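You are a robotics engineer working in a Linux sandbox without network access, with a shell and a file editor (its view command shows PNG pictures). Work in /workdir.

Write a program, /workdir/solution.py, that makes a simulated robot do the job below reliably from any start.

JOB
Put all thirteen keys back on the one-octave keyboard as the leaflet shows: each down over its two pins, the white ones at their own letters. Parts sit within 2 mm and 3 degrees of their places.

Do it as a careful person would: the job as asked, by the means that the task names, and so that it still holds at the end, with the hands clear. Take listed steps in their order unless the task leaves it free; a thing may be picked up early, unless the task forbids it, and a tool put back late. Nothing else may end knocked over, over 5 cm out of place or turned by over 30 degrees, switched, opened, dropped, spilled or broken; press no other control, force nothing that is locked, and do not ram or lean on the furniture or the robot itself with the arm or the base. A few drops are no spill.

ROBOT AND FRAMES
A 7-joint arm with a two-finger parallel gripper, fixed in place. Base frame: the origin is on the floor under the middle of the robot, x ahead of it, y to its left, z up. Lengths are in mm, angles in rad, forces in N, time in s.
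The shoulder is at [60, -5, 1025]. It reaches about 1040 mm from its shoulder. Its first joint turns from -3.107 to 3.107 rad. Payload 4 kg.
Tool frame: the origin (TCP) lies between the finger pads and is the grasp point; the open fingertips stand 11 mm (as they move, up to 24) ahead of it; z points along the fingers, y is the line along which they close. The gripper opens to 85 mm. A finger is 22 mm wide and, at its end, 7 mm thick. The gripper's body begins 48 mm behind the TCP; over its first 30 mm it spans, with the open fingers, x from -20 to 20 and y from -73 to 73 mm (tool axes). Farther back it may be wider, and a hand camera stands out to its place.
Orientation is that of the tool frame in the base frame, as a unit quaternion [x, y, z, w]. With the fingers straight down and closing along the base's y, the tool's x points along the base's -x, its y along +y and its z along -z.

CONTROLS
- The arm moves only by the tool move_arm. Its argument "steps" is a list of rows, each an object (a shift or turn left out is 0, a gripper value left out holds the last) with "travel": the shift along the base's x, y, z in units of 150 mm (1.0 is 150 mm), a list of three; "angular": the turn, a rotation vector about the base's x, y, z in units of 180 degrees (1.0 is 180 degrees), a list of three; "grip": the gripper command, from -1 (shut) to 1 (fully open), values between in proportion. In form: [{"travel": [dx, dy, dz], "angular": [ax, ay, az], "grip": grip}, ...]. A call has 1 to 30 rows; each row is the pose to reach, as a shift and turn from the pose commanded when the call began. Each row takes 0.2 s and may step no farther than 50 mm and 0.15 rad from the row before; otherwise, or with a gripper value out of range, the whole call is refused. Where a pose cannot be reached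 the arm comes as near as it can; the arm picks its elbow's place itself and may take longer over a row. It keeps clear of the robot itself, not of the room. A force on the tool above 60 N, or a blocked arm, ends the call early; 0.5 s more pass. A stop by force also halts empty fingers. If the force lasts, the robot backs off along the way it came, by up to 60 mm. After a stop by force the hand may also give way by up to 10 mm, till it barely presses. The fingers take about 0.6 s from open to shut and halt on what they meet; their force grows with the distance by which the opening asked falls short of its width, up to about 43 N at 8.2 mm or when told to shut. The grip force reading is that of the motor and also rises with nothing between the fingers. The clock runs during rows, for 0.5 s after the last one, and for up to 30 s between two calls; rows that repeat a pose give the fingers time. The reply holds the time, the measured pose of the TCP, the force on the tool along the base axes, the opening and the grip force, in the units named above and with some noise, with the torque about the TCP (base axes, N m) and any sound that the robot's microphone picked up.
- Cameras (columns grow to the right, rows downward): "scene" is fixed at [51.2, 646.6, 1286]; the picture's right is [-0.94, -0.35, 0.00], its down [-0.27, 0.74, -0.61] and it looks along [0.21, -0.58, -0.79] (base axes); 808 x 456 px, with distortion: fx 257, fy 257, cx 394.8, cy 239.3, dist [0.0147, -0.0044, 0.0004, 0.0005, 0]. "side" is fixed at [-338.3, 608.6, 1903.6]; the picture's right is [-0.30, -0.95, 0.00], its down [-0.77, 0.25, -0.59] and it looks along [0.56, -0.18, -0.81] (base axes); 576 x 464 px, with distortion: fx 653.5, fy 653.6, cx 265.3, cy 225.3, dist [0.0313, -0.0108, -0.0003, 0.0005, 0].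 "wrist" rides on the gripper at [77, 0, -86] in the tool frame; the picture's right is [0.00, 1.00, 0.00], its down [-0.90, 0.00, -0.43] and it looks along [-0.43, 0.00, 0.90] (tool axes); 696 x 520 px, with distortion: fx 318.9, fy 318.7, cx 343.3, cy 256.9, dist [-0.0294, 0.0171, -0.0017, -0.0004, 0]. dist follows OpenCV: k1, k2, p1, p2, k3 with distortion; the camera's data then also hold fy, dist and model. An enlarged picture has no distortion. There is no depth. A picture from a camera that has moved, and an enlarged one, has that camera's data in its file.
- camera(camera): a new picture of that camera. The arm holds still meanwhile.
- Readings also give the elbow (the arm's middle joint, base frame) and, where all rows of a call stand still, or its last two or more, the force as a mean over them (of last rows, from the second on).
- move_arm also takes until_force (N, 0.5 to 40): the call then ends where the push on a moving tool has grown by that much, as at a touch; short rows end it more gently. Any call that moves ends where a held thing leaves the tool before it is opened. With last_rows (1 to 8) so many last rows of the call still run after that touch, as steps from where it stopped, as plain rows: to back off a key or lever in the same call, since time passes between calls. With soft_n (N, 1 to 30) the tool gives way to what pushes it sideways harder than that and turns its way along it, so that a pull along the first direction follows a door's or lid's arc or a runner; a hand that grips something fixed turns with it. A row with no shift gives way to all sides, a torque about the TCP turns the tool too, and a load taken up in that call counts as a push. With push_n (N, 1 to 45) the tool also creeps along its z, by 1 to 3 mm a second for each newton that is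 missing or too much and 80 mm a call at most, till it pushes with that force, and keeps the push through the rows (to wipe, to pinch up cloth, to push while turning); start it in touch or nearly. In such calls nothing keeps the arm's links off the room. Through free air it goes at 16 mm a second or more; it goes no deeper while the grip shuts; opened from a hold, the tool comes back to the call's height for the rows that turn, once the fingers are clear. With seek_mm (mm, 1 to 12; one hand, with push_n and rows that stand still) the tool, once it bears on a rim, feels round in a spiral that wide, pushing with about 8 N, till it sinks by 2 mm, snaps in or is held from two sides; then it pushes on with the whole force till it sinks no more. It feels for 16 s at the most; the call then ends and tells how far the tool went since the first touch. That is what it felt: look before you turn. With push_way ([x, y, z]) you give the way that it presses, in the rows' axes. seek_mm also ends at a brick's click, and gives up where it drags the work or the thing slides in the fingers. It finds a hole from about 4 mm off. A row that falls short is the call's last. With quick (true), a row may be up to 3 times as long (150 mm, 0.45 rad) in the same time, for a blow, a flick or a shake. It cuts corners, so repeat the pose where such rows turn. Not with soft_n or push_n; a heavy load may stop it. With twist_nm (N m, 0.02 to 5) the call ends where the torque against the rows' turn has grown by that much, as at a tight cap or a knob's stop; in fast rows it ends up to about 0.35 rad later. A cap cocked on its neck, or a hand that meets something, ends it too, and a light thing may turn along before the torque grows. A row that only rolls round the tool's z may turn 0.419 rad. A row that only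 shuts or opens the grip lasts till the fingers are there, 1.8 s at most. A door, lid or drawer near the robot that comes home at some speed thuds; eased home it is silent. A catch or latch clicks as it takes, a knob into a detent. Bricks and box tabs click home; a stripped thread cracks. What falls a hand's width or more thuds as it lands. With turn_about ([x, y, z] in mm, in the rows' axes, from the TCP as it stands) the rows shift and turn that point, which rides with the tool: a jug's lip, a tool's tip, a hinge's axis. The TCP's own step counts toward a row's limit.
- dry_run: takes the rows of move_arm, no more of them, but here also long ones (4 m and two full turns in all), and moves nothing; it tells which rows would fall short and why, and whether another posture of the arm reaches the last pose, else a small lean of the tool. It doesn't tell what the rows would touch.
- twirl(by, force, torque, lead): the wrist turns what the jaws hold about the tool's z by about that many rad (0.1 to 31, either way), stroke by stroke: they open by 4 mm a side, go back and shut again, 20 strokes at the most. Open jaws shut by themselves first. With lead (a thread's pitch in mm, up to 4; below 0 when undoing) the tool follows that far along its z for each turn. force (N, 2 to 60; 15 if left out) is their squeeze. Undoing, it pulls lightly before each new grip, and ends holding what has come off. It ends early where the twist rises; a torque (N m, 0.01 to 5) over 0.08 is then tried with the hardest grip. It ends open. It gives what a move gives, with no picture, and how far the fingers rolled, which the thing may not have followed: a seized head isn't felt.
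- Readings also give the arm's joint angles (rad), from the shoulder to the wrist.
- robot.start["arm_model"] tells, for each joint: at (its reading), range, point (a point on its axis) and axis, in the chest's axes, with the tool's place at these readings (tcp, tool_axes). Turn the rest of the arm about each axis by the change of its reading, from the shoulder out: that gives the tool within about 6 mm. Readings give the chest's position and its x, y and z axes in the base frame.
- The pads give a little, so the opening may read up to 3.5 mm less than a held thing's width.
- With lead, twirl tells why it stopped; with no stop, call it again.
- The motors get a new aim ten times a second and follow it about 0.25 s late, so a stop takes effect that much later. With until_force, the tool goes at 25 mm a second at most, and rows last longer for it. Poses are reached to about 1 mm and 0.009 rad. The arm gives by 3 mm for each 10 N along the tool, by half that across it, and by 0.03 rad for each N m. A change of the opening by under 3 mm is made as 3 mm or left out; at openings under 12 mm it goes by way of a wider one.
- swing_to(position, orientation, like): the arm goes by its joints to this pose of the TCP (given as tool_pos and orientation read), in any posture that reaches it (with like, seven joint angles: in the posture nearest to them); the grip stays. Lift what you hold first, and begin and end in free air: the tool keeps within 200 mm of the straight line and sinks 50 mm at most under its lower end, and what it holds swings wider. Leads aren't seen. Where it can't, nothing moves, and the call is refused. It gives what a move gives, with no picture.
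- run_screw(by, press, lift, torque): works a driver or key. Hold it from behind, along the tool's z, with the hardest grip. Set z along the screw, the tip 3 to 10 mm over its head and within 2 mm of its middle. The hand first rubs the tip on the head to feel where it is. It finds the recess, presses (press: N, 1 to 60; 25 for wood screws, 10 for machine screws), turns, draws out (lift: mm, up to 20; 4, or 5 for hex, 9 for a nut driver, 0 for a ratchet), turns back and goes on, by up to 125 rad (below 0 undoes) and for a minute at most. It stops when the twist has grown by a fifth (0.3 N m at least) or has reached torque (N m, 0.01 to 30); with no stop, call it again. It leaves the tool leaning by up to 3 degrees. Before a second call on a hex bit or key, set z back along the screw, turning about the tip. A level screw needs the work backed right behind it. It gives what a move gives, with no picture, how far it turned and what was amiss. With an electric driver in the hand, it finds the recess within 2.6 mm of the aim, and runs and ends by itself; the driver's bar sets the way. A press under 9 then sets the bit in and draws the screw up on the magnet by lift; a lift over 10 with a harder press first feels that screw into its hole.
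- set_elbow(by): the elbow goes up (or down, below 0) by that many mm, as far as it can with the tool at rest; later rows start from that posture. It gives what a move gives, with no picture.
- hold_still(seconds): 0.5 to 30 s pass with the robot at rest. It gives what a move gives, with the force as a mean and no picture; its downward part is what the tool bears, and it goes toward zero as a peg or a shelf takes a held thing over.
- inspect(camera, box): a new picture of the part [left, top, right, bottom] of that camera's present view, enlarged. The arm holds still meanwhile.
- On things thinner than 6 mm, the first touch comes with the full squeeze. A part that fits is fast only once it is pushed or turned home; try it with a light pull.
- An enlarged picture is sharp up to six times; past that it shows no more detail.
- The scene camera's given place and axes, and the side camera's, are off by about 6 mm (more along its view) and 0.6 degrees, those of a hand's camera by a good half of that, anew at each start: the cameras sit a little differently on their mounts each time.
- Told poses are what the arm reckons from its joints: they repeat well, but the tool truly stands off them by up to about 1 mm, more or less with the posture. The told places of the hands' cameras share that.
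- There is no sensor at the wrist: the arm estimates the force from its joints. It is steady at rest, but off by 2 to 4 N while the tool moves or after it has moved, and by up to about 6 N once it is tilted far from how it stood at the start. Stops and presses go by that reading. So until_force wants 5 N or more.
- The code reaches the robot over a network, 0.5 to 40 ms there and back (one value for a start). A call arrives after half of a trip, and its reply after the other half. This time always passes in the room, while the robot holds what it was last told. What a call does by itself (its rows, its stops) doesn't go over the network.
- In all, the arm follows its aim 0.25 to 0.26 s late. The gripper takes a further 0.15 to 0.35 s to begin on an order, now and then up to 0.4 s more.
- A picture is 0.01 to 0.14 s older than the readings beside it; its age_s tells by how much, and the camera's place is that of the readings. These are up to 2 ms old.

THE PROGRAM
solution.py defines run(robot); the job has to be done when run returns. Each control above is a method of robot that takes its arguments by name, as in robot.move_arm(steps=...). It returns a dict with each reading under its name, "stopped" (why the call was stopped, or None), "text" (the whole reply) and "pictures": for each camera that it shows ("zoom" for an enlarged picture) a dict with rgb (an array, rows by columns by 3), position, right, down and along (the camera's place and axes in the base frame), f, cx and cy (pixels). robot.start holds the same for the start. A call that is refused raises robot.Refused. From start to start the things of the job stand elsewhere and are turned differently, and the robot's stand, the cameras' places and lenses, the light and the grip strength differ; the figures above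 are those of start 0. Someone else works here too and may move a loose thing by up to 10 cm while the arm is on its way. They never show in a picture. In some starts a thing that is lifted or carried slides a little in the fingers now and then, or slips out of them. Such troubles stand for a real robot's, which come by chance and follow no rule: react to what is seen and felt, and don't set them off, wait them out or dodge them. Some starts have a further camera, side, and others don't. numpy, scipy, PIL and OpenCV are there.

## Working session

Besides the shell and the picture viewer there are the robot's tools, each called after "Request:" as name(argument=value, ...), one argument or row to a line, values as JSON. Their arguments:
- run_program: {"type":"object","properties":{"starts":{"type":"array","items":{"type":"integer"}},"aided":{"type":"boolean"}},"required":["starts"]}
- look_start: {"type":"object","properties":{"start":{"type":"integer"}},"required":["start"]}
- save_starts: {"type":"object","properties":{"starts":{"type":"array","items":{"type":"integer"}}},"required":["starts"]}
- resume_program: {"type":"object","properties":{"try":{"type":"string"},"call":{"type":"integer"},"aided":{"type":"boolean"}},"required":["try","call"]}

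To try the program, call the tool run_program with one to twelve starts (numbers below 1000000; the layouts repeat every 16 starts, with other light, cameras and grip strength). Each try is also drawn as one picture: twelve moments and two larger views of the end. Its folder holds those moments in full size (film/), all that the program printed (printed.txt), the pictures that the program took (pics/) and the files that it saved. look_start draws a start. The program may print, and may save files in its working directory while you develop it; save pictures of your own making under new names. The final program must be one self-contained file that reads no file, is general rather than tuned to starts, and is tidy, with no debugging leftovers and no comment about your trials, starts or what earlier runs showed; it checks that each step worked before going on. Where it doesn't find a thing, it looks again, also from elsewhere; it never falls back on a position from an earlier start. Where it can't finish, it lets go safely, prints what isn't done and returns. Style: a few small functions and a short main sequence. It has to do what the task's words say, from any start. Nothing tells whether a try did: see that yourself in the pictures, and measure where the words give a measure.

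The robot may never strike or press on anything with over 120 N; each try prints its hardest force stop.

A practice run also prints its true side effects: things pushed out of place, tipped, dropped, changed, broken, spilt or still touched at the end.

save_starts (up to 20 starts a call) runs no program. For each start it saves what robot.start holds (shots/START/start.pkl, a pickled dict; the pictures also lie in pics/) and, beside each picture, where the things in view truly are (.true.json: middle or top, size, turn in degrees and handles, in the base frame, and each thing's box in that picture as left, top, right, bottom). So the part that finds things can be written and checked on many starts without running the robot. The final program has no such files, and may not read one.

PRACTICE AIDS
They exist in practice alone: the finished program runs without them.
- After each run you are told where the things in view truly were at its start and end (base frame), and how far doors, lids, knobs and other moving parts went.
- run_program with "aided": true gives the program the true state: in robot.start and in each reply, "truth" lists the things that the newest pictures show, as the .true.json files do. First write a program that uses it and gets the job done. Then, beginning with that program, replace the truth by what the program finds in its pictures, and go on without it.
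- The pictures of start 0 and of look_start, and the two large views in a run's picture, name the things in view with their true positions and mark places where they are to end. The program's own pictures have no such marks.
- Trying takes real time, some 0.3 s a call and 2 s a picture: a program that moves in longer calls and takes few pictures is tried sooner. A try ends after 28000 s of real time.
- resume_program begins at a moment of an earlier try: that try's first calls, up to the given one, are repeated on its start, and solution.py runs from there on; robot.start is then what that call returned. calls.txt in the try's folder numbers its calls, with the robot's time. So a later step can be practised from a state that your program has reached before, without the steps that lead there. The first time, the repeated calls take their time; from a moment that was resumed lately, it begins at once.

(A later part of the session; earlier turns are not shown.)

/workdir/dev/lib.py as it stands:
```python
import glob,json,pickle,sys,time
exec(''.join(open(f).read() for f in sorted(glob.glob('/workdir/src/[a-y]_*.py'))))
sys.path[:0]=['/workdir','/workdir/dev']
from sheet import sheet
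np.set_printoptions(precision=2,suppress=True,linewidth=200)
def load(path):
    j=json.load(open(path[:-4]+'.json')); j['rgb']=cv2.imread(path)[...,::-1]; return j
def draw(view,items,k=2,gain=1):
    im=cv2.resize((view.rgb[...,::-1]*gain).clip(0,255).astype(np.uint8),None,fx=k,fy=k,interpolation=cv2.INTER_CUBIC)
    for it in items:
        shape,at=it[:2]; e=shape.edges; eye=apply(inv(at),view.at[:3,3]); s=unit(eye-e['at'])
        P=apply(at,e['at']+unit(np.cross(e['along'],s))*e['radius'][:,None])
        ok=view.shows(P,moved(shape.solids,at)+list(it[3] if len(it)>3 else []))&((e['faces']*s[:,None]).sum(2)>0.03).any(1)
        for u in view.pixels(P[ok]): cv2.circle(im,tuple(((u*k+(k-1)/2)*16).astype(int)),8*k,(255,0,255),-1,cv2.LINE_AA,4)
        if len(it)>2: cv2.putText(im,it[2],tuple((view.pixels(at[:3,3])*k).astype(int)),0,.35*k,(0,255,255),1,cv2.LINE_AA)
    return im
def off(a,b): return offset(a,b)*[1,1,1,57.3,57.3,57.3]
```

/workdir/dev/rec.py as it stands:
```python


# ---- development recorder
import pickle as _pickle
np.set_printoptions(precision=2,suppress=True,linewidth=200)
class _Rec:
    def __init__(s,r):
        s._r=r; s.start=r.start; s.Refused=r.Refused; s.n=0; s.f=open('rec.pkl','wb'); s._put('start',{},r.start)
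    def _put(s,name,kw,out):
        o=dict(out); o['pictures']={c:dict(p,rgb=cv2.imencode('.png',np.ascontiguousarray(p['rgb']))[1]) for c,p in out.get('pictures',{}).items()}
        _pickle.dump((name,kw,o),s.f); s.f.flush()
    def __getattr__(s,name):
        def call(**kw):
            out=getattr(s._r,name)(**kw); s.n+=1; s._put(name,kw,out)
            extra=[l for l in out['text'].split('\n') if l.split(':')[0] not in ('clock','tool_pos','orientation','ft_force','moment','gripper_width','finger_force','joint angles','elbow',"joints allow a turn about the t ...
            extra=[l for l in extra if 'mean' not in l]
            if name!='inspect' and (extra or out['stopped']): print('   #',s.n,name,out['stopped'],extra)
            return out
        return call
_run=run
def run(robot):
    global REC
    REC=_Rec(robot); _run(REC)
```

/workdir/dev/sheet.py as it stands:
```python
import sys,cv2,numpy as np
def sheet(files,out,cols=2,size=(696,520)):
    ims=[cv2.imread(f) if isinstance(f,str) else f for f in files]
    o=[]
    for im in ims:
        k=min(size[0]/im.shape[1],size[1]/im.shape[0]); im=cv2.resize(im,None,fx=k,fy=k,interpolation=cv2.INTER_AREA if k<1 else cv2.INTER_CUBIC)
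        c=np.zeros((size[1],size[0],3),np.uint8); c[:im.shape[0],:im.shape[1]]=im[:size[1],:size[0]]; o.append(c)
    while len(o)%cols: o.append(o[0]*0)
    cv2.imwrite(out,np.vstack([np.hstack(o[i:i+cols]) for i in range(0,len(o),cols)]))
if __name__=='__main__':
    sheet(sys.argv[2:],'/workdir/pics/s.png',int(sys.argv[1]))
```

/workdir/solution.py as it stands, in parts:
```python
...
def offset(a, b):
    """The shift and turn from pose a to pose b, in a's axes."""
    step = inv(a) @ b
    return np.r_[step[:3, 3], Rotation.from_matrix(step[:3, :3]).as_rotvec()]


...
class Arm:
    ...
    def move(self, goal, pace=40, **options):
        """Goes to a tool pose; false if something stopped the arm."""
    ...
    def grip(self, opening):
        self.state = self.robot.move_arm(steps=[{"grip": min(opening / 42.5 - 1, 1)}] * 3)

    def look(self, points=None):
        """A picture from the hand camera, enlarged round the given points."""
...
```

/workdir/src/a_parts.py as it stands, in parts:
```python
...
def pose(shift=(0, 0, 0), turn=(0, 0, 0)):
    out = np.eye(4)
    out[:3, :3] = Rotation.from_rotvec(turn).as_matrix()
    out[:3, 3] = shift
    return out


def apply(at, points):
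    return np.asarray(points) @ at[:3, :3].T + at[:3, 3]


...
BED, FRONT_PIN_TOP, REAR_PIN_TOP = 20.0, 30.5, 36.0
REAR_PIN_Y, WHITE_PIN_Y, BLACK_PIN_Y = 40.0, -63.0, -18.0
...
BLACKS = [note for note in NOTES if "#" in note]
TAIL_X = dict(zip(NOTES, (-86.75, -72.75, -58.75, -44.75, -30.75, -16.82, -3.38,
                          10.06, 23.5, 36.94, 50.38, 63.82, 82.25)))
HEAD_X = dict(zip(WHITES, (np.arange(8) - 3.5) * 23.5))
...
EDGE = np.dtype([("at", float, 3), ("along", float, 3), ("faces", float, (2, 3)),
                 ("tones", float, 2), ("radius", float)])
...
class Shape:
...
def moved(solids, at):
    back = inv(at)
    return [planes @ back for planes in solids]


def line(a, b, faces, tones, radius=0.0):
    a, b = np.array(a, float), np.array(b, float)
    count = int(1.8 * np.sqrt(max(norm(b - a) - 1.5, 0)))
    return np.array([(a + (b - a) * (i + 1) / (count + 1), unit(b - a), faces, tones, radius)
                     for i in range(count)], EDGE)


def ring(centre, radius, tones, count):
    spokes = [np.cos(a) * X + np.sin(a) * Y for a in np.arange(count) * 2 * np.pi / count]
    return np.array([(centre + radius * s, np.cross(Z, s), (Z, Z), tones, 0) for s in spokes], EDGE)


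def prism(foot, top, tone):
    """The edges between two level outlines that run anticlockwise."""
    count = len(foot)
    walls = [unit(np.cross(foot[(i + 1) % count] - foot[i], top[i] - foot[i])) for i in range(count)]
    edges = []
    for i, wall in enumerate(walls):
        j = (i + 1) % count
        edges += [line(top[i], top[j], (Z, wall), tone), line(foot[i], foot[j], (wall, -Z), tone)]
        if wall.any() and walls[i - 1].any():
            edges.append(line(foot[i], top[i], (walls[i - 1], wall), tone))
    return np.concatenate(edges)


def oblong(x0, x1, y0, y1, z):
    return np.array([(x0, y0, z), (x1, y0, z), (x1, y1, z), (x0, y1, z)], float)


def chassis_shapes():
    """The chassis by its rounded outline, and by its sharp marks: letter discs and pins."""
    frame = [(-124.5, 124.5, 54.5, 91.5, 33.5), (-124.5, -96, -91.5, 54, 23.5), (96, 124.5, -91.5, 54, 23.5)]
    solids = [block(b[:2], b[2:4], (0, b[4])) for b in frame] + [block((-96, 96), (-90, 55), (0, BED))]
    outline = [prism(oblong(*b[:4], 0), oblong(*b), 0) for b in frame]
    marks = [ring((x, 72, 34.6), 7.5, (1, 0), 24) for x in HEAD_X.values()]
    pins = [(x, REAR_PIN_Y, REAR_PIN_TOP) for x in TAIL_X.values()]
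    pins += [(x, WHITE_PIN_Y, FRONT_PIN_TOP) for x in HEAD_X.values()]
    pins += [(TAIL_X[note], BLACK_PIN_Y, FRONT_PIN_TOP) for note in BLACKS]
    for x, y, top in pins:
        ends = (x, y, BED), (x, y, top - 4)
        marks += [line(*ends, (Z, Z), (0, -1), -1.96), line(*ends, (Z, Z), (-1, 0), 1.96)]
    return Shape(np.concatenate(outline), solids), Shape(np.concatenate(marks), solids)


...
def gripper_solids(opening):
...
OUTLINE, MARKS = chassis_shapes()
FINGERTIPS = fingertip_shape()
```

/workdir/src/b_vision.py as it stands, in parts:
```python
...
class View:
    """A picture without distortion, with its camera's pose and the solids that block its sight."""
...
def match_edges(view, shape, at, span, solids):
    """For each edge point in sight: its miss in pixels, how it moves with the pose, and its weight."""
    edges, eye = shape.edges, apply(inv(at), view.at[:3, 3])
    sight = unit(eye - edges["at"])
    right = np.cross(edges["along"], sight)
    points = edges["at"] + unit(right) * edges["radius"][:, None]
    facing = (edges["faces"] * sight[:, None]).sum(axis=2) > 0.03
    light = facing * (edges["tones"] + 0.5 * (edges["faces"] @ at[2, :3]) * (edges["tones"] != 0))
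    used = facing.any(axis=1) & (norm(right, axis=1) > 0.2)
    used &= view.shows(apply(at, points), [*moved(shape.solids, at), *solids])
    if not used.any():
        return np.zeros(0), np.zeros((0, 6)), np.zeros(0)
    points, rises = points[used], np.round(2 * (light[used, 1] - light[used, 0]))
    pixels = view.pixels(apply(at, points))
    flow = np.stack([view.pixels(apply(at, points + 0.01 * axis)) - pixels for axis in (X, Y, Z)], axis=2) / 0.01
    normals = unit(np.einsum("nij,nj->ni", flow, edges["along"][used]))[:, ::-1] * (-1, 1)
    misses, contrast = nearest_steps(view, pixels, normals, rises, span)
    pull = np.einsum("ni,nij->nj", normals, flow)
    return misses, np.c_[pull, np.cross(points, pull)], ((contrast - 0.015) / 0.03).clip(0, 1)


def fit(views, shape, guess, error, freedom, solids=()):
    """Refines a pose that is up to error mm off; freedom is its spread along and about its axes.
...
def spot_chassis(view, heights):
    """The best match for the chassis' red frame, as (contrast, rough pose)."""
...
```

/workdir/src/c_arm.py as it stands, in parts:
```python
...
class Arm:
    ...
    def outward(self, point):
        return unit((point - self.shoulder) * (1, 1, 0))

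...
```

```bash
ls /workdir/runs /workdir/runs/005*
```

```text
/workdir/runs:
002_start1
003_start3
004_start2
005_start0
005_start11
005_start12
005_start14
005_start4
005_start8

/workdir/runs/005_start0:
calls.txt
film
film.png
pics
printed.txt
rec.pkl
solution.py

/workdir/runs/005_start11:
calls.txt
film
film.png
pics
printed.txt
rec.pkl
solution.py

/workdir/runs/005_start12:
calls.txt
film
film.png
pics
printed.txt
rec.pkl
solution.py

/workdir/runs/005_start14:
calls.txt
film
film.png
pics
printed.txt
rec.pkl
solution.py

/workdir/runs/005_start4:
calls.txt
film
film.png
pics
printed.txt
rec.pkl
solution.py

/workdir/runs/005_start8:
calls.txt
film
film.png
pics
printed.txt
rec.pkl
solution.py
```

```bash
cd /workdir/dev; cat >> lib.py <<'E'
def records(run):
    f=open(glob.glob(f'/workdir/runs/{run}/rec.pkl')[0],'rb'); out=[]
    while True:
        try: n,kw,o=pickle.load(f)
        except Exception: return out
        for p in o['pictures'].values(): p['rgb']=cv2.imdecode(p['rgb'],1)
        out.append((n,kw,o))
def toolof(st): return pose(st['tool_pos'],Rotation.from_quat(st['orientation']).as_rotvec())
def shots(run):
    out=[]
    for i,(n,kw,o) in enumerate(records(run)):
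        if 'tool_pos' in o: st=o
        if n=='inspect': out.append(dict(pic=o['pictures']['zoom'],tool=toolof(st),w=st['gripper_width'],truth=o.get('truth'),call=i))
    return out
def viewof(s,corr=np.eye(4)): return View(s['pic'],corr,moved(gripper_solids(s['w']),s['tool']))
E
cat > t_cal.py <<'E'
from lib import *
ims=[];res={}
for n in (0,4,8,11,12,14):
    S=shots(f'005_start{n}'); v=viewof(S[0]); c,at=spot_chassis(v,750+np.arange(-48,49,12))
    A=[];V=[]
    for s in S[:5]:
        v=viewof(s); a,_=fit([v],OUTLINE,at,15,[20,20,20,.005,.005,.1]); a,sc=fit([v],MARKS,a,3,[20,20,20,.1,.1,.1]); a,sc=fit([v],MARKS,a,1,[20,20,20,.1,.1,.1]); A.append(a); V.append(v)
    pts=oblong(-90,90,-60,70,30)
    def res_(x):
        return np.concatenate([(apply(v.told@pose(x[:3],x[3:6])@inv(v.told)@a,pts)-apply(at@pose(x[6:9],x[9:]),pts)).ravel() for v,a in zip(V,A)])
    r=least_squares(res_,np.zeros(12)); x=r.x; ch=at@pose(x[6:9],x[9:])
    print(n,x[:3],np.degrees(x[3:6]),ch[:3,3],np.degrees(x[9:11]),r.fun.std().round(2))
    corr=pose(x[:3],x[3:6]); res[n]=(corr,ch)
    for s in S[5:9]:
        v=View(s['pic'],corr); t,sc=fit([v],FINGERTIPS,s['tool'],3,[5,5,5,1e-4,1e-4,1e-4]); print('    ',off(s['tool'],t)[:3],round(sc,2),off(np.eye(4),inv(s['tool'])@v.told)[:3],off(np.eye(4),inv(s['tool'])@v.at)[:3])
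    im=draw(v,[(FINGERTIPS,s['tool'])],4,1.8); ims.append(np.hstack([im[1150:1650,650:1050],im[1150:1650,1750:2150]]))
pickle.dump(res,open('cal005.pkl','wb'))
sheet(ims[:4],'/workdir/pics/s.png',2,(800,500))
E
python3 t_cal.py
```

```text
0 [-0.91  1.48  0.44] [ 0.07  0.29 -0.27] [530.66 416.61 743.96] [ 0.48 -0.07] 0.29
     [1.04 0.11 0.76] 0.83 [ 77.24   0.14 -84.45] [ 75.71  -0.77 -84.69]
     [1.06 0.43 0.85] 0.73 [ 77.04   0.57 -84.7 ] [ 75.52  -0.33 -84.94]
     [0.63 0.62 0.07] 0.74 [ 76.66   0.8  -85.16] [ 75.13  -0.11 -85.4 ]
     [0.48 0.68 0.6 ] 0.83 [ 76.49   0.73 -84.75] [ 74.97  -0.18 -84.99]
4 [-0.7   0.64  5.  ] [0.14 0.02 0.09] [386.3  298.18 745.71] [-0.34 -0.  ] 0.29
     [-0.46 -1.07  0.39] 0.83 [ 75.87  -0.64 -85.  ] [ 73.14  -1.34 -80.75]
     [-0.01 -1.21  0.11] 0.85 [ 76.27  -0.82 -85.29] [ 73.54  -1.52 -81.05]
     [ 0.43 -0.94  0.49] 0.82 [ 76.72  -0.37 -84.91] [ 73.99  -1.07 -80.67]
     [ 0.74 -0.73  0.54] 0.81 [ 77.12  -0.27 -84.83] [ 74.39  -0.97 -80.59]
8 [-1.1   1.7  -1.44] [ 0.08 -0.06 -0.45] [458.83 341.72 742.83] [ 1.05 -0.13] 0.51
     [ 0.44 -0.18  1.71] 0.84 [ 76.81  -0.82 -84.19] [ 75.9   -1.93 -86.23]
     [0.74 0.36 1.81] 0.73 [ 77.15  -0.46 -84.32] [ 76.24  -1.57 -86.35]
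     [0.84 1.33 1.24] 0.72 [ 77.24   0.62 -84.24] [ 76.33  -0.48 -86.28]
     [0.89 0.82 1.49] 0.69 [ 77.37   0.35 -84.23] [ 76.45  -0.75 -86.28]
11 [-0.01  1.6   3.06] [ 0.29  0.11 -0.47] [391.48 350.22 743.81] [ 0.42 -0.05] 0.26
     [ 0.69 -0.01  1.58] 0.83 [ 77.3    0.01 -84.49] [ 74.54  -0.   -82.42]
     [0.53 0.31 1.36] 0.78 [ 77.14   0.19 -84.63] [ 74.39   0.19 -82.55]
     [-0.19  0.59  1.54] 0.76 [ 76.53   0.5  -84.66] [ 73.77   0.49 -82.59]
     [0.01 0.78 1.46] 0.84 [ 76.68   0.72 -84.51] [ 73.92   0.71 -82.43]
12 [-0.42 -1.16  0.06] [-0.29 -0.26  0.  ] [518.58 415.1  743.1 ] [0.12 0.04] 0.32
     [-0.17  0.27  1.6 ] 0.83 [ 75.84   0.56 -84.66] [ 76.86   0.14 -84.1 ]
     [-0.27  0.27  1.66] 0.74 [ 75.61   0.85 -84.69] [ 76.62   0.43 -84.13]
     [-0.42 -0.07  1.48] 0.83 [ 75.51   0.56 -84.96] [ 76.52   0.13 -84.4 ]
     [-0.32 -0.49  1.79] 0.84 [ 75.73  -0.07 -84.45] [ 76.74  -0.5  -83.89]
14 [-0.14  3.18 -0.62] [ 0.01  0.14 -0.76] [356.5  366.04 746.26] [-0.27 -0.06] 0.47
     [-0.06 -0.1   0.16] 0.53 [ 76.27  -0.56 -84.46] [ 73.66  -0.7  -86.39]
     [ 0.18 -0.48  0.07] 0.68 [ 76.46  -0.93 -84.51] [ 73.85  -1.07 -86.44]
     [ 0.59 -0.29 -0.14] 0.67 [ 77.28  -0.75 -84.47] [ 74.68  -0.89 -86.4 ]
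     [ 1.16  0.26 -0.49] 0.73 [ 77.57  -0.21 -84.32] [ 74.97  -0.35 -86.25]
```

View /workdir/pics/s.png

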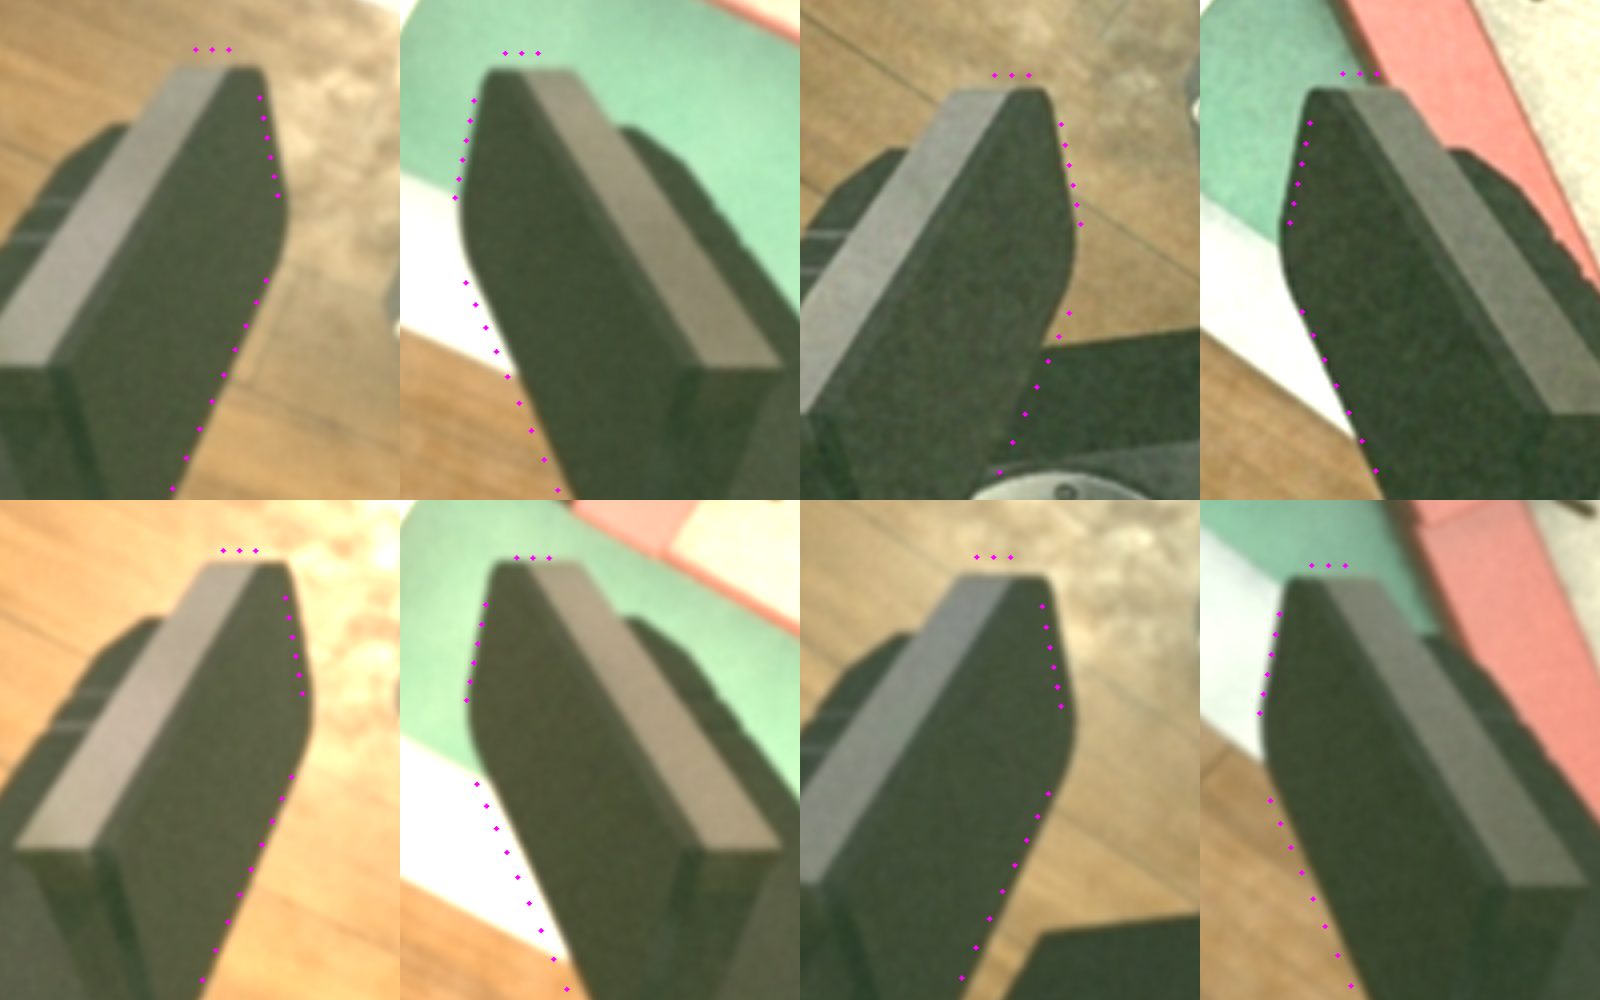

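```bash
cd /workdir; cat > dev/z_test.py <<'E'

def run(robot):
    arm=Arm(robot)
    g=pose((480,380,880),(0,0,.8))@pose(turn=np.pi*X)
    def rep(tag,look=True):
        o=offset(g,arm.tool)*[1,1,1,57.3,57.3,57.3]; s=''
        if look:
            v=arm.look(); s=offset(g@arm.camera.at,v.told); s=np.r_[arm.camera.at[:3,:3]@s[:3],arm.camera.at[:3,:3]@s[3:]*57.3]
        print(tag,arm.state['clock'],'tool',o,'cam',s,arm.state['ft_force'])
    arm.move(g); rep('move'); rep('again'); 
    for i in range(3): arm.state=robot.hold_still(seconds=0.5); rep('hold')
    for i in range(5): arm.move(g); rep('corr')
    for i in range(3): arm.state=robot.move_arm(steps=[{}]*2); rep('null')
    for d in ((0,0,10),(0,0,3),(0,0,3),(0,0,3),(1,0,0),(0,1,0),(.3,0,0),(0,-.3,0),(40,0,0),(0,40,0),(0,40,0)):
        g=g@pose(d); arm.move(g); rep(str(d))
    print(arm.state['text'])
    for w in (40,25,18,13,0):
        arm.grip(w); rep(f'grip {w} {arm.opening} {arm.state["finger_force"]}')
E
cat src/[a-c]_*.py dev/z_test.py dev/rec.py > solution.py
```

```text
(no output)
```

Request:
run_program(
  starts=[0],
  aided=true,
)

```text
start 0: the program ran to its end; ended at 34 s after 57 calls; force stops 0; side effects: none; picture: runs/006_start0/film.png
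truly, at the start (base frame, mm): keyboard chassis middle [530.0, 417.0, 764.0], turned -45.0 degrees; white key middle [628.0, 202.0, 755.0], turned -45.0 degrees; white key middle [315.0, 515.0, 755.0], turned -45.0 degrees; white key middle [710.0, 88.0, 755.0], turned -31.0 degrees; white key middle [197.0, 666.0, 752.0], turned 48.0 degrees; white key middle [352.0, 478.0, 755.0], turned -45.0 degrees; white key middle [665.0, 165.0, 755.0], turned -45.0 degrees; white key middle [279.0, 552.0, 755.0], turned -45.0 degrees; white key middle [591.0, 239.0, 755.0], turned -45.0 degrees; black key middle [372.0, 669.0, 761.0], turned -45.0 degrees; black key middle [414.0, 626.0, 761.0], turned -45.0 degrees; black key middle [457.0, 584.0, 761.0], turned -45.0 degrees; black key middle [708.0, 333.0, 761.0], turned -45.0 degrees; black key middle [754.0, 287.0, 761.0], turned -45.0 degrees; work mat middle [518.0, 404.0, 743.0], turned -45.0 degrees
truly, at the end (base frame, mm): keyboard chassis middle [530.0, 417.0, 764.0], turned -45.0 degrees; white key middle [628.0, 202.0, 755.0], turned -45.0 degrees; white key middle [315.0, 515.0, 755.0], turned -45.0 degrees; white key middle [710.0, 88.0, 755.0], turned -31.0 degrees; white key middle [197.0, 666.0, 752.0], turned 48.0 degrees; white key middle [352.0, 478.0, 755.0], turned -45.0 degrees; white key middle [665.0, 165.0, 755.0], turned -45.0 degrees; white key middle [279.0, 552.0, 755.0], turned -45.0 degrees; white key middle [591.0, 239.0, 755.0], turned -45.0 degrees; black key middle [372.0, 669.0, 761.0], turned -45.0 degrees; black key middle [414.0, 626.0, 761.0], turned -45.0 degrees; black key middle [457.0, 584.0, 761.0], turned -45.0 degrees; black key middle [708.0, 333.0, 761.0], turned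 -45.0 degrees; black key middle [754.0, 287.0, 761.0], turned -45.0 degrees; work mat middle [518.0, 404.0, 743.0], turned -45.0 degrees; leaflet middle [700.0, 648.0, 873.0], turned -54.0 degrees
.65  0.    0.07 -0.22] [-0.1, -0.9, 0.0]
null 15.1 tool [ 0.29 -0.28 -0.8  -0.   -0.   -0.21] cam [ 0.68 -0.09 -0.65  0.    0.07 -0.22] [0.0, -1.0, -0.1]
(0, 0, 10) 16.1 tool [-1.06  0.2   0.9  -0.   -0.    0.3 ] cam [-0.54  0.95  0.85 -0.02  0.1   0.26] [0.0, -1.1, 1.7]
(0, 0, 3) 17.0 tool [ 0.71 -0.27 -0.5  -0.04  0.11 -0.17] cam [ 1.53 -0.08 -0.65 -0.01  0.11 -0.24] [-1.2, -1.5, 1.4]
(0, 0, 3) 18.0 tool [-0.5   0.35 -0.6  -0.   -0.   -0.17] cam [-0.1   0.25 -0.65 -0.01  0.1  -0.24] [0.1, 0.2, 2.1]
(0, 0, 3) 18.9 tool [ 0.22 -0.21  0.5  -0.04  0.11  0.3 ] cam [ 0.96  0.48  0.45 -0.01  0.11  0.25] [-0.4, -1.3, 1.0]
(1, 0, 0) 19.9 tool [-0.22 -0.2   0.    0.09 -0.21 -0.06] cam [ 0.74  0.13  0.25  0.11 -0.16 -0.13] [-0.2, -0.1, -0.1]
(0, 1, 0) 20.9 tool [ 0.33  0.08 -0.1   0.19 -0.17 -0.06] cam [ 1.07  0.48  0.25  0.14 -0.16 -0.13] [-1.4, 0.3, -0.1]
(0.3, 0, 0) 21.8 tool [-0.04  0.01 -0.2  -0.09  0.21 -0.06] cam [-0.    0.26 -0.75 -0.08  0.31 -0.12] [-0.4, -0.1, 0.9]
(0, -0.3, 0) 22.8 tool [-0.04  0.31  0.   -0.09  0.21 -0.06] cam [-0.    0.56 -0.55 -0.07  0.3  -0.12] [-0.5, -0.1, 0.9]
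(40, 0, 0) 23.9 tool [-0.79  0.25  0.7   0.13 -0.32 -0.06] cam [ 0.3   0.87  0.85  0.13 -0.2  -0.13] [-0.5, -0.5, 0.9]
(0, 40, 0) 25.1 tool [ 0.6   0.57 -0.2  -0.11 -0.04  0.3 ] cam [ 1.35  0.84 -0.25 -0.16 -0.03  0.28] [-0.5, 0.2, 0.6]
(0, 40, 0) 26.1 tool [ 0.03 -0.54 -0.1  -0.21 -0.09 -0.21] cam [ 0.78 -0.56  0.05 -0.18 -0.02 -0.23] [-0.3, 0.4, 1.1]
clock: 26.1
tool_pos: [566.3, 353.8, 861.1]
orientation: [0.92, 0.391, 0.0, 0.002]
ft_force: [-0.3, 0.4, 1.1]
moment: [-0.11, -0.2, 0.05]
gripper_width: 85.1
finger_force: 0.1
joint angles: [0.588, 0.892, -0.045, 1.068, 0.042, 1.183, 0.169]
elbow: [335.1, 177.0, 1289.0]
joints allow a turn about the tool's z of: [3.665, -3.316]
chest position: [0.0, 0.0, 1024.9]
chest axes: [[1.0, 0.0, 0.0], [0.0, 1.0, 0.0], [0.0, 0.0, 1.0]]
grip 40 40.9 0.0 27.9 tool [-0.04 -0.19  0.2  -0.21 -0.09 -0.21] cam [ 0.71 -0.35  0.35 -0.19 -0.03 -0.21] [0.0, 0.4, 1.6]
grip 25 24.8 0.0 29.5 tool [-0.04 -0.19  0.2  -0.21 -0.09 -0.21] cam [ 0.71 -0.35  0.35 -0.18 -0.04 -0.21] [0.0, 0.3, 1.5]
grip 18 17.6 0.2 30.8 tool [-0.04 -0.19  0.2  -0.21 -0.09 -0.21] cam [ 0.71 -0.35  0.35 -0.19 -0.03 -0.21] [0.0, 0.3, 1.5]
grip 13 12.8 0.0 32.4 tool [-0.04 -0.19  0.2  -0.21 -0.09 -0.21] cam [ 0.71 -0.35  0.35 -0.18 -0.04 -0.21] [0.0, 0.3, 1.5]
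grip 0 0.0 34.8 33.9 tool [-0.04 -0.19  0.2  -0.21 -0.09 -0.21] cam [ 0.71 -0.35  0.35 -0.18 -0.04 -0.21] [0.1, 0.3, 1.6]
```

```bash
head -14 /workdir/runs/006*/printed.txt
```

```text
move 4.2 tool [ 0.43 -0.42  0.4   0.   -0.   -0.06] cam [ 0.9  -0.44  0.35 -0.    0.08 -0.15] [0.0, -0.7, 0.2]
again 4.2 tool [ 0.43 -0.42  0.4   0.   -0.   -0.06] cam [ 0.9  -0.44  0.35 -0.    0.08 -0.16] [0.0, -0.7, 0.2]
hold 5.3 tool [ 0.29 -0.28  0.3  -0.   -0.   -0.21] cam [ 0.69 -0.38  0.15  0.    0.07 -0.22] [0.1, -0.7, 0.3]
hold 6.3 tool [ 0.29 -0.28  0.3  -0.   -0.   -0.21] cam [ 0.76 -0.45  0.25  0.    0.07 -0.22] [0.0, -0.7, 0.3]
hold 7.4 tool [ 0.22 -0.35  0.3  -0.   -0.   -0.21] cam [ 0.76 -0.45  0.25 -0.    0.07 -0.22] [0.0, -0.7, 0.3]
corr 8.3 tool [ 0.29 -0.28  0.3  -0.   -0.    0.3 ] cam [0.67 0.47 0.05 0.   0.06 0.28] [0.2, -0.4, 0.8]
corr 9.3 tool [-0.36  0.63 -1.   -0.   -0.   -0.17] cam [ 0.39  0.75 -1.15 -0.    0.07 -0.22] [0.9, 1.1, -0.6]
corr 10.3 tool [ 0.15 -0.28  0.5  -0.   -0.   -0.17] cam [ 0.4  -0.24  0.35 -0.01  0.06 -0.21] [0.9, -0.1, 0.1]
corr 11.2 tool [ 0.07 -0.21  0.5  -0.   -0.    0.3 ] cam [0.88 0.55 0.35 0.   0.06 0.29] [0.6, 0.0, 0.6]
corr 12.2 tool [ 0.29 -0.28 -0.9  -0.   -0.   -0.21] cam [ 0.75 -0.02 -0.75  0.    0.09 -0.22] [-0.1, -0.9, 0.0]
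null 13.2 tool [ 0.29 -0.28 -0.8  -0.   -0.   -0.21] cam [ 0.68 -0.09 -0.65  0.    0.07 -0.22] [-0.1, -0.9, 0.0]
null 14.1 tool [ 0.29 -0.28 -0.8  -0.   -0.   -0.21] cam [ 0.68 -0.09 -0.65  0.    0.07 -0.22] [-0.1, -0.9, 0.0]
null 15.1 tool [ 0.29 -0.28 -0.8  -0.   -0.   -0.21] cam [ 0.68 -0.09 -0.65  0.    0.07 -0.22] [0.0, -1.0, -0.1]
(0, 0, 10) 16.1 tool [-1.06  0.2   0.9  -0.   -0.    0.3 ] cam [-0.54  0.95  0.85 -0.02  0.1   0.26] [0.0, -1.1, 1.7]
```

```bash
cd /workdir; python3 - <<'E'
p='src/a_parts.py'; s=open(p).read()
s=s.replace("""        marks += [line(*ends, (Z, Z), (0, -1), -1.96), line(*ends, (Z, Z), (-1, 0), 1.96)]
""","""        foot = ring(ends[0], 1.96, (-1, 0), 10)
        foot["faces"] = np.cross(foot["along"], Z)[:, None]
        marks += [foot, line(*ends, (Z, Z), (0, -1), -1.96), line(*ends, (Z, Z), (-1, 0), 1.96)]
""")
open(p,'w').write(s)
E
cd dev; python3 t_cal.py | grep -v "^  "; cat > t_rep.py <<'E'
from lib import *
corr,ch=pickle.load(open('cal005.pkl','rb'))[0]
S=shots('006*'); R=records('006*'); M=inv(S[0]['tool'])@viewof(S[0],corr).at
for s in S[:24]:
    v=viewof(s,corr); a,sc=fit([v],MARKS,ch,3,[20,20,20,.1,.1,.1]); b=s['tool']@M@inv(v.at)@a
    print(off(ch,a),off(ch,b)[:3],R[s['call']-1][2].get('joint angles'))
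E
python3 t_rep.py
```

```text
0 [-0.9   1.79  0.33] [ 0.11  0.28 -0.22] [530.29 416.26 745.33] [-0.48 -0.07] 0.28
4 [-0.73  0.98  5.22] [ 0.23  0.07 -0.04] [386.37 298.13 745.6 ] [-0.21  0.01] 0.3
8 [-1.66  1.38 -1.81] [-0.02 -0.04 -0.01] [458.19 341.28 744.95] [-0.39 -0.02] 0.3
11 [0.58 1.2  2.55] [ 0.15 -0.05 -0.31] [391.5  349.68 745.36] [-0.46  0.01] 0.27
12 [-0.25 -1.06 -0.06] [-0.29 -0.33  0.13] [518.34 414.93 743.94] [-0.43  0.06] 0.42
14 [-0.26  3.   -0.67] [-0.02  0.14 -0.65] [356.57 365.98 746.58] [-0.45 -0.04] 0.4
[-0.43  0.5   0.45  0.25 -0.01  0.03] [-0.43  0.5   0.45] [0.71, 0.752, -0.045, 1.293, 0.035, 1.098, 0.044]
[-0.4   0.51  0.47  0.28  0.03  0.03] [-0.41  0.5   0.47] None
[-0.41  0.43  0.52  0.28  0.06  0.03] [-0.51  0.53  0.42] [0.709, 0.752, -0.045, 1.293, 0.035, 1.098, 0.045]
[-0.47  0.49  0.48  0.25  0.03  0.03] [-0.5   0.52  0.47] [0.709, 0.752, -0.045, 1.293, 0.035, 1.098, 0.045]
[-0.46  0.52  0.49  0.31  0.08  0.03] [-0.57  0.49  0.49] [0.709, 0.752, -0.045, 1.293, 0.035, 1.098, 0.045]
[-0.27  0.32  0.62  0.26  0.09  0.03] [-0.53  0.5   0.42] [0.71, 0.752, -0.044, 1.293, 0.033, 1.098, 0.037]
[-0.2   0.51  0.69  0.25  0.11  0.03] [-0.47  0.25  0.58] [0.707, 0.749, -0.045, 1.293, 0.035, 1.1, 0.045]
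[-0.26  0.13  0.59  0.3   0.04  0.02] [-0.51  0.42  0.49] [0.709, 0.752, -0.045, 1.293, 0.035, 1.096, 0.045]
[-0.21  0.63  0.54  0.33  0.04  0.02] [-0.47  0.39  0.43] [0.71, 0.752, -0.044, 1.293, 0.033, 1.096, 0.037]
[-0.12  0.52  0.48  0.31  0.04  0.03] [-0.57  0.5   0.68] [0.709, 0.75, -0.045, 1.292, 0.035, 1.1, 0.044]
[-0.16  0.46  0.57  0.29  0.02  0.03] [-0.54  0.57  0.77] [0.709, 0.75, -0.045, 1.293, 0.035, 1.1, 0.045]
[-0.15  0.45  0.52  0.32  0.01  0.03] [-0.54  0.55  0.72] [0.709, 0.75, -0.045, 1.293, 0.035, 1.1, 0.045]
[-0.15  0.45  0.52  0.29  0.01  0.03] [-0.53  0.56  0.72] [0.709, 0.75, -0.045, 1.293, 0.035, 1.1, 0.045]
[-0.07  0.48  0.23  0.25 -0.01  0.02] [-0.41  0.35  0.23] [0.709, 0.761, -0.044, 1.312, 0.035, 1.068, 0.037]
[-0.15  0.61  0.43  0.32  0.06  0.02] [-0.42  0.39  0.45] [0.709, 0.766, -0.047, 1.307, 0.037, 1.068, 0.044]
[-0.28  0.42  0.43  0.29 -0.02  0.02] [-0.36  0.42  0.44] [0.707, 0.768, -0.047, 1.316, 0.037, 1.058, 0.045]
[-0.27  0.58  0.25  0.26  0.    0.02] [-0.41  0.42  0.38] [0.71, 0.773, -0.044, 1.318, 0.035, 1.051, 0.037]
[-0.18  0.47  0.33  0.27 -0.03  0.02] [-0.33  0.38  0.34] [0.707, 0.778, -0.047, 1.307, 0.035, 1.061, 0.044]
[-0.3   0.29  0.31  0.25 -0.    0.04] [-0.61  0.51  0.45] [0.705, 0.778, -0.047, 1.306, 0.035, 1.063, 0.045]
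[-0.18  0.4   0.57  0.29  0.01  0.02] [-0.55  0.43  0.36] [0.707, 0.773, -0.045, 1.318, 0.038, 1.049, 0.042]
[-0.17  0.38  0.6   0.28 -0.05  0.02] [-0.5   0.46  0.39] [0.707, 0.773, -0.045, 1.318, 0.038, 1.047, 0.042]
[-0.08  0.54  0.27  0.2  -0.06  0.02] [-0.5   0.24  0.08] [0.714, 0.869, -0.044, 1.119, 0.033, 1.159, 0.045]
[-0.32  0.3   0.3   0.18 -0.06  0.  ] [-0.41  0.29  0.21] [0.653, 0.878, -0.042, 1.096, 0.038, 1.169, 0.099]
[-0.    0.05 -0.68  0.13 -0.   -0.01] [-0.32 -0.14 -0.66] [0.588, 0.892, -0.045, 1.068, 0.042, 1.183, 0.169]
```

```bash
cd /workdir; python3 - <<'E'
p='src/a_parts.py'; s=open(p).read()
a=s.index('def ring('); b=s.index('def prism')
s=s[:a]+'''def ring(centre, radius, tones, count, slants=(0, 0)):
    """A level circle; slants are the angles by which the faces inside and outside it lean outward."""
    spokes = [np.cos(a) * X + np.sin(a) * Y for a in np.arange(count) * 2 * np.pi / count]
    return np.array([(centre + radius * s, np.cross(Z, s), [np.cos(a) * Z + np.sin(a) * s for a in slants], tones, 0)
                     for s in spokes], EDGE)


def pin(x, y, top):
    foot, shoulder, dull = (x, y, BED), (x, y, top - 4), (-2, -2)
    return np.concatenate([line(foot, shoulder, (Z, Z), (0, -2), -1.96), line(foot, shoulder, (Z, Z), (-2, 0), 1.96),
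                           ring(foot, 1.96, dull, 8, (np.pi / 2, np.pi)), ring(shoulder, 1.96, dull, 8, (1.2, np.pi / 2)),
                           ring((x, y, top), 0.5, dull, 8, (0, 1.2))])


'''+s[b:]
a=s.index('    pins = [(x, REAR'); b=s.index('    return Shape(np.concatenate(outline)')
s=s[:a]+'''    marks += [pin(x, REAR_PIN_Y, REAR_PIN_TOP) for x in TAIL_X.values()]
    marks += [pin(x, WHITE_PIN_Y, FRONT_PIN_TOP) for x in HEAD_X.values()]
    marks += [pin(TAIL_X[note], BLACK_PIN_Y, FRONT_PIN_TOP) for note in BLACKS]
'''+s[b:]
open(p,'w').write(s)
p='src/b_vision.py'; s=open(p).read()
s=s.replace("""    used = facing.any(axis=1) & (norm(right, axis=1) > 0.2)
""","""    dull_crease = facing.all(axis=1) & (edges["tones"] < -1).all(axis=1)
    used = facing.any(axis=1) & ~dull_crease & (norm(right, axis=1) > 0.2)
""")
open(p,'w').write(s)
E
cd dev; cat > t_cal.py <<'E'
from lib import *
res={}
for n in (0,4,8,11,12,14):
    S=shots(f'005_start{n}'); v=viewof(S[0]); c,at=spot_chassis(v,750+np.arange(-48,49,12))
    A=[];V=[]
    for s in S[:5]:
        v=viewof(s); a,_=fit([v],OUTLINE,at,15,[20,20,20,.005,.005,.1]); a,sc=fit([v],MARKS,a,3,[20,20,20,.1,.1,.1]); a,sc=fit([v],MARKS,a,1,[20,20,20,.1,.1,.1]); A.append(inv(v.told)@a); V.append(v)
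    pts=oblong(-90,90,-60,70,30); M0=inv(S[0]['tool'])@V[0].told
    for mode in ('cam','tool','mix'):
        def flange(s):
            if mode=='tool': return s['tool']
            t=View(s['pic']).told@inv(M0)
            if mode=='mix': t[:3,3]=s['tool'][:3,3]
            return t
        F=[flange(s) for s in S]
        def res_(x):
            return np.concatenate([(apply(f@M0@pose(x[:3],x[3:6])@a,pts)-apply(at@pose(x[6:9],x[9:]),pts)).ravel() for f,a in zip(F,A)])
        r=least_squares(res_,np.zeros(12)); x=r.x; ch=at@pose(x[6:9],x[9:]); M=M0@pose(x[:3],x[3:6])
        o=[]
        for s,f in zip(S[5:9],F[5:9]):
            v=View(s['pic']); v.at=f@M; t,sc=fit([v],FINGERTIPS,f,3,[5,5,5,1e-4,1e-4,1e-4]); o.append(off(f,t)[:3])
        print(n,mode,M[:3,3],np.degrees(x[3:6]),ch[:3,3],np.degrees(x[9:11]),r.fun.std().round(2),'fing',np.mean(o,0),np.std(o,0))
        res[n,mode]=(M,ch)
pickle.dump(res,open('cal005b.pkl','wb'))
E
python3 t_cal.py
```

```text
0 cam [ 74.84  -0.32 -85.56] [ 0.11  0.27 -0.2 ] [530.41 416.42 744.83] [ 0.14 -0.02] 0.4 fing [0.41 0.26 0.11] [0.01 0.01 0.07]
0 tool [ 75.02  -0.33 -87.47] [ 0.09  0.19 -0.13] [529.78 416.61 746.71] [0.18 0.06] 0.41 fing [ 0.57  0.02 -1.81] [0.01 0.01 0.05]
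0 mix [ 75.1   -0.46 -86.95] [ 0.09  0.22 -0.16] [529.87 416.63 746.18] [0.14 0.01] 0.4 fing [ 0.64 -0.04 -1.3 ] [0.02 0.02 0.06]
4 cam [ 73.39  -1.36 -80.43] [ 0.19  0.09 -0.18] [386.38 298.03 745.39] [-0.01  0.04] 0.16 fing [-0.09 -0.87  0.81] [0.02 0.   0.02]
4 tool [ 73.99  -0.37 -80.63] [ 0.18  0.04 -0.05] [387.24 297.82 745.51] [-0.07  0.05] 0.19 fing [ 0.49 -0.09  0.6 ] [0.01 0.   0.02]
4 mix [ 74.12  -0.43 -80.87] [ 0.16  0.05 -0.11] [387.14 297.73 745.73] [-0.03  0.02] 0.19 fing [ 0.6  -0.1   0.35] [0.01 0.   0.01]
8 cam [ 76.48  -1.71 -86.81] [ 0.03 -0.08  0.03] [458.35 341.49 744.32] [0.33 0.09] 0.49 fing [ 0.9  -0.4   1.05] [0.02 0.01 0.06]
8 tool [ 76.21  -1.51 -89.09] [ 0.06 -0.09 -0.01] [457.91 340.99 746.4 ] [0.36 0.08] 0.51 fing [ 0.68 -0.18 -1.19] [0.02 0.01 0.07]
8 mix [ 76.2   -1.43 -88.86] [ 0.03 -0.12  0.09] [457.83 340.97 746.18] [0.33 0.12] 0.5 fing [ 0.62 -0.26 -1.  ] [0.02 0.01 0.05]
11 cam [ 74.97   0.66 -82.8 ] [ 0.18  0.01 -0.31] [391.45 349.89 744.68] [-0.04 -0.01] 0.24 fing [0.94 0.46 1.08] [0.01 0.02 0.14]
11 tool [ 74.45   0.54 -84.83] [ 0.23 -0.08 -0.06] [390.59 349.69 746.62] [ 0.   -0.03] 0.27 fing [ 0.5  -0.07 -0.91] [0.02 0.02 0.07]
11 mix [ 74.5    0.53 -84.54] [ 0.2  -0.08 -0.16] [390.53 349.75 746.35] [0.02 0.  ] 0.24 fing [ 0.5  -0.01 -0.63] [0.01 0.02 0.09]
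12 cam [ 76.46  -0.55 -84.51] [-0.29 -0.14 -0.16] [518.57 414.98 743.55] [ 0.13 -0.07] 0.43 fing [-0.44 -0.1   1.29] [0.04 0.   0.11]
12 tool [ 77.6   -0.84 -86.47] [-0.3  -0.09 -0.17] [519.14 415.39 745.76] [ 0.16 -0.14] 0.39 fing [ 0.69 -0.28 -0.68] [0.04 0.01 0.11]
12 mix [ 77.71  -0.64 -85.83] [-0.3  -0.13 -0.17] [519.12 415.6  745.11] [ 0.12 -0.07] 0.39 fing [ 0.8  -0.18 -0.03] [0.04 0.   0.11]
14 cam [ 74.39  -0.4  -86.53] [-0.01 -0.08 -0.12] [356.31 366.12 746.21] [ 0.1  -0.06] 0.25 fing [ 0.59 -0.96 -0.11] [0.01 0.01 0.04]
14 tool [ 74.34   0.4  -88.64] [-0.03 -0.07 -0.08] [356.52 365.05 748.28] [0.09 0.01] 0.27 fing [ 0.5  -0.17 -2.25] [0.01 0.01 0.04]
14 mix [ 74.26   0.26 -88.28] [ 0.02 -0.08 -0.09] [356.74 365.41 747.94] [ 0.1  -0.07] 0.27 fing [ 0.51 -0.33 -1.82] [0.01 0.01 0.04]
```

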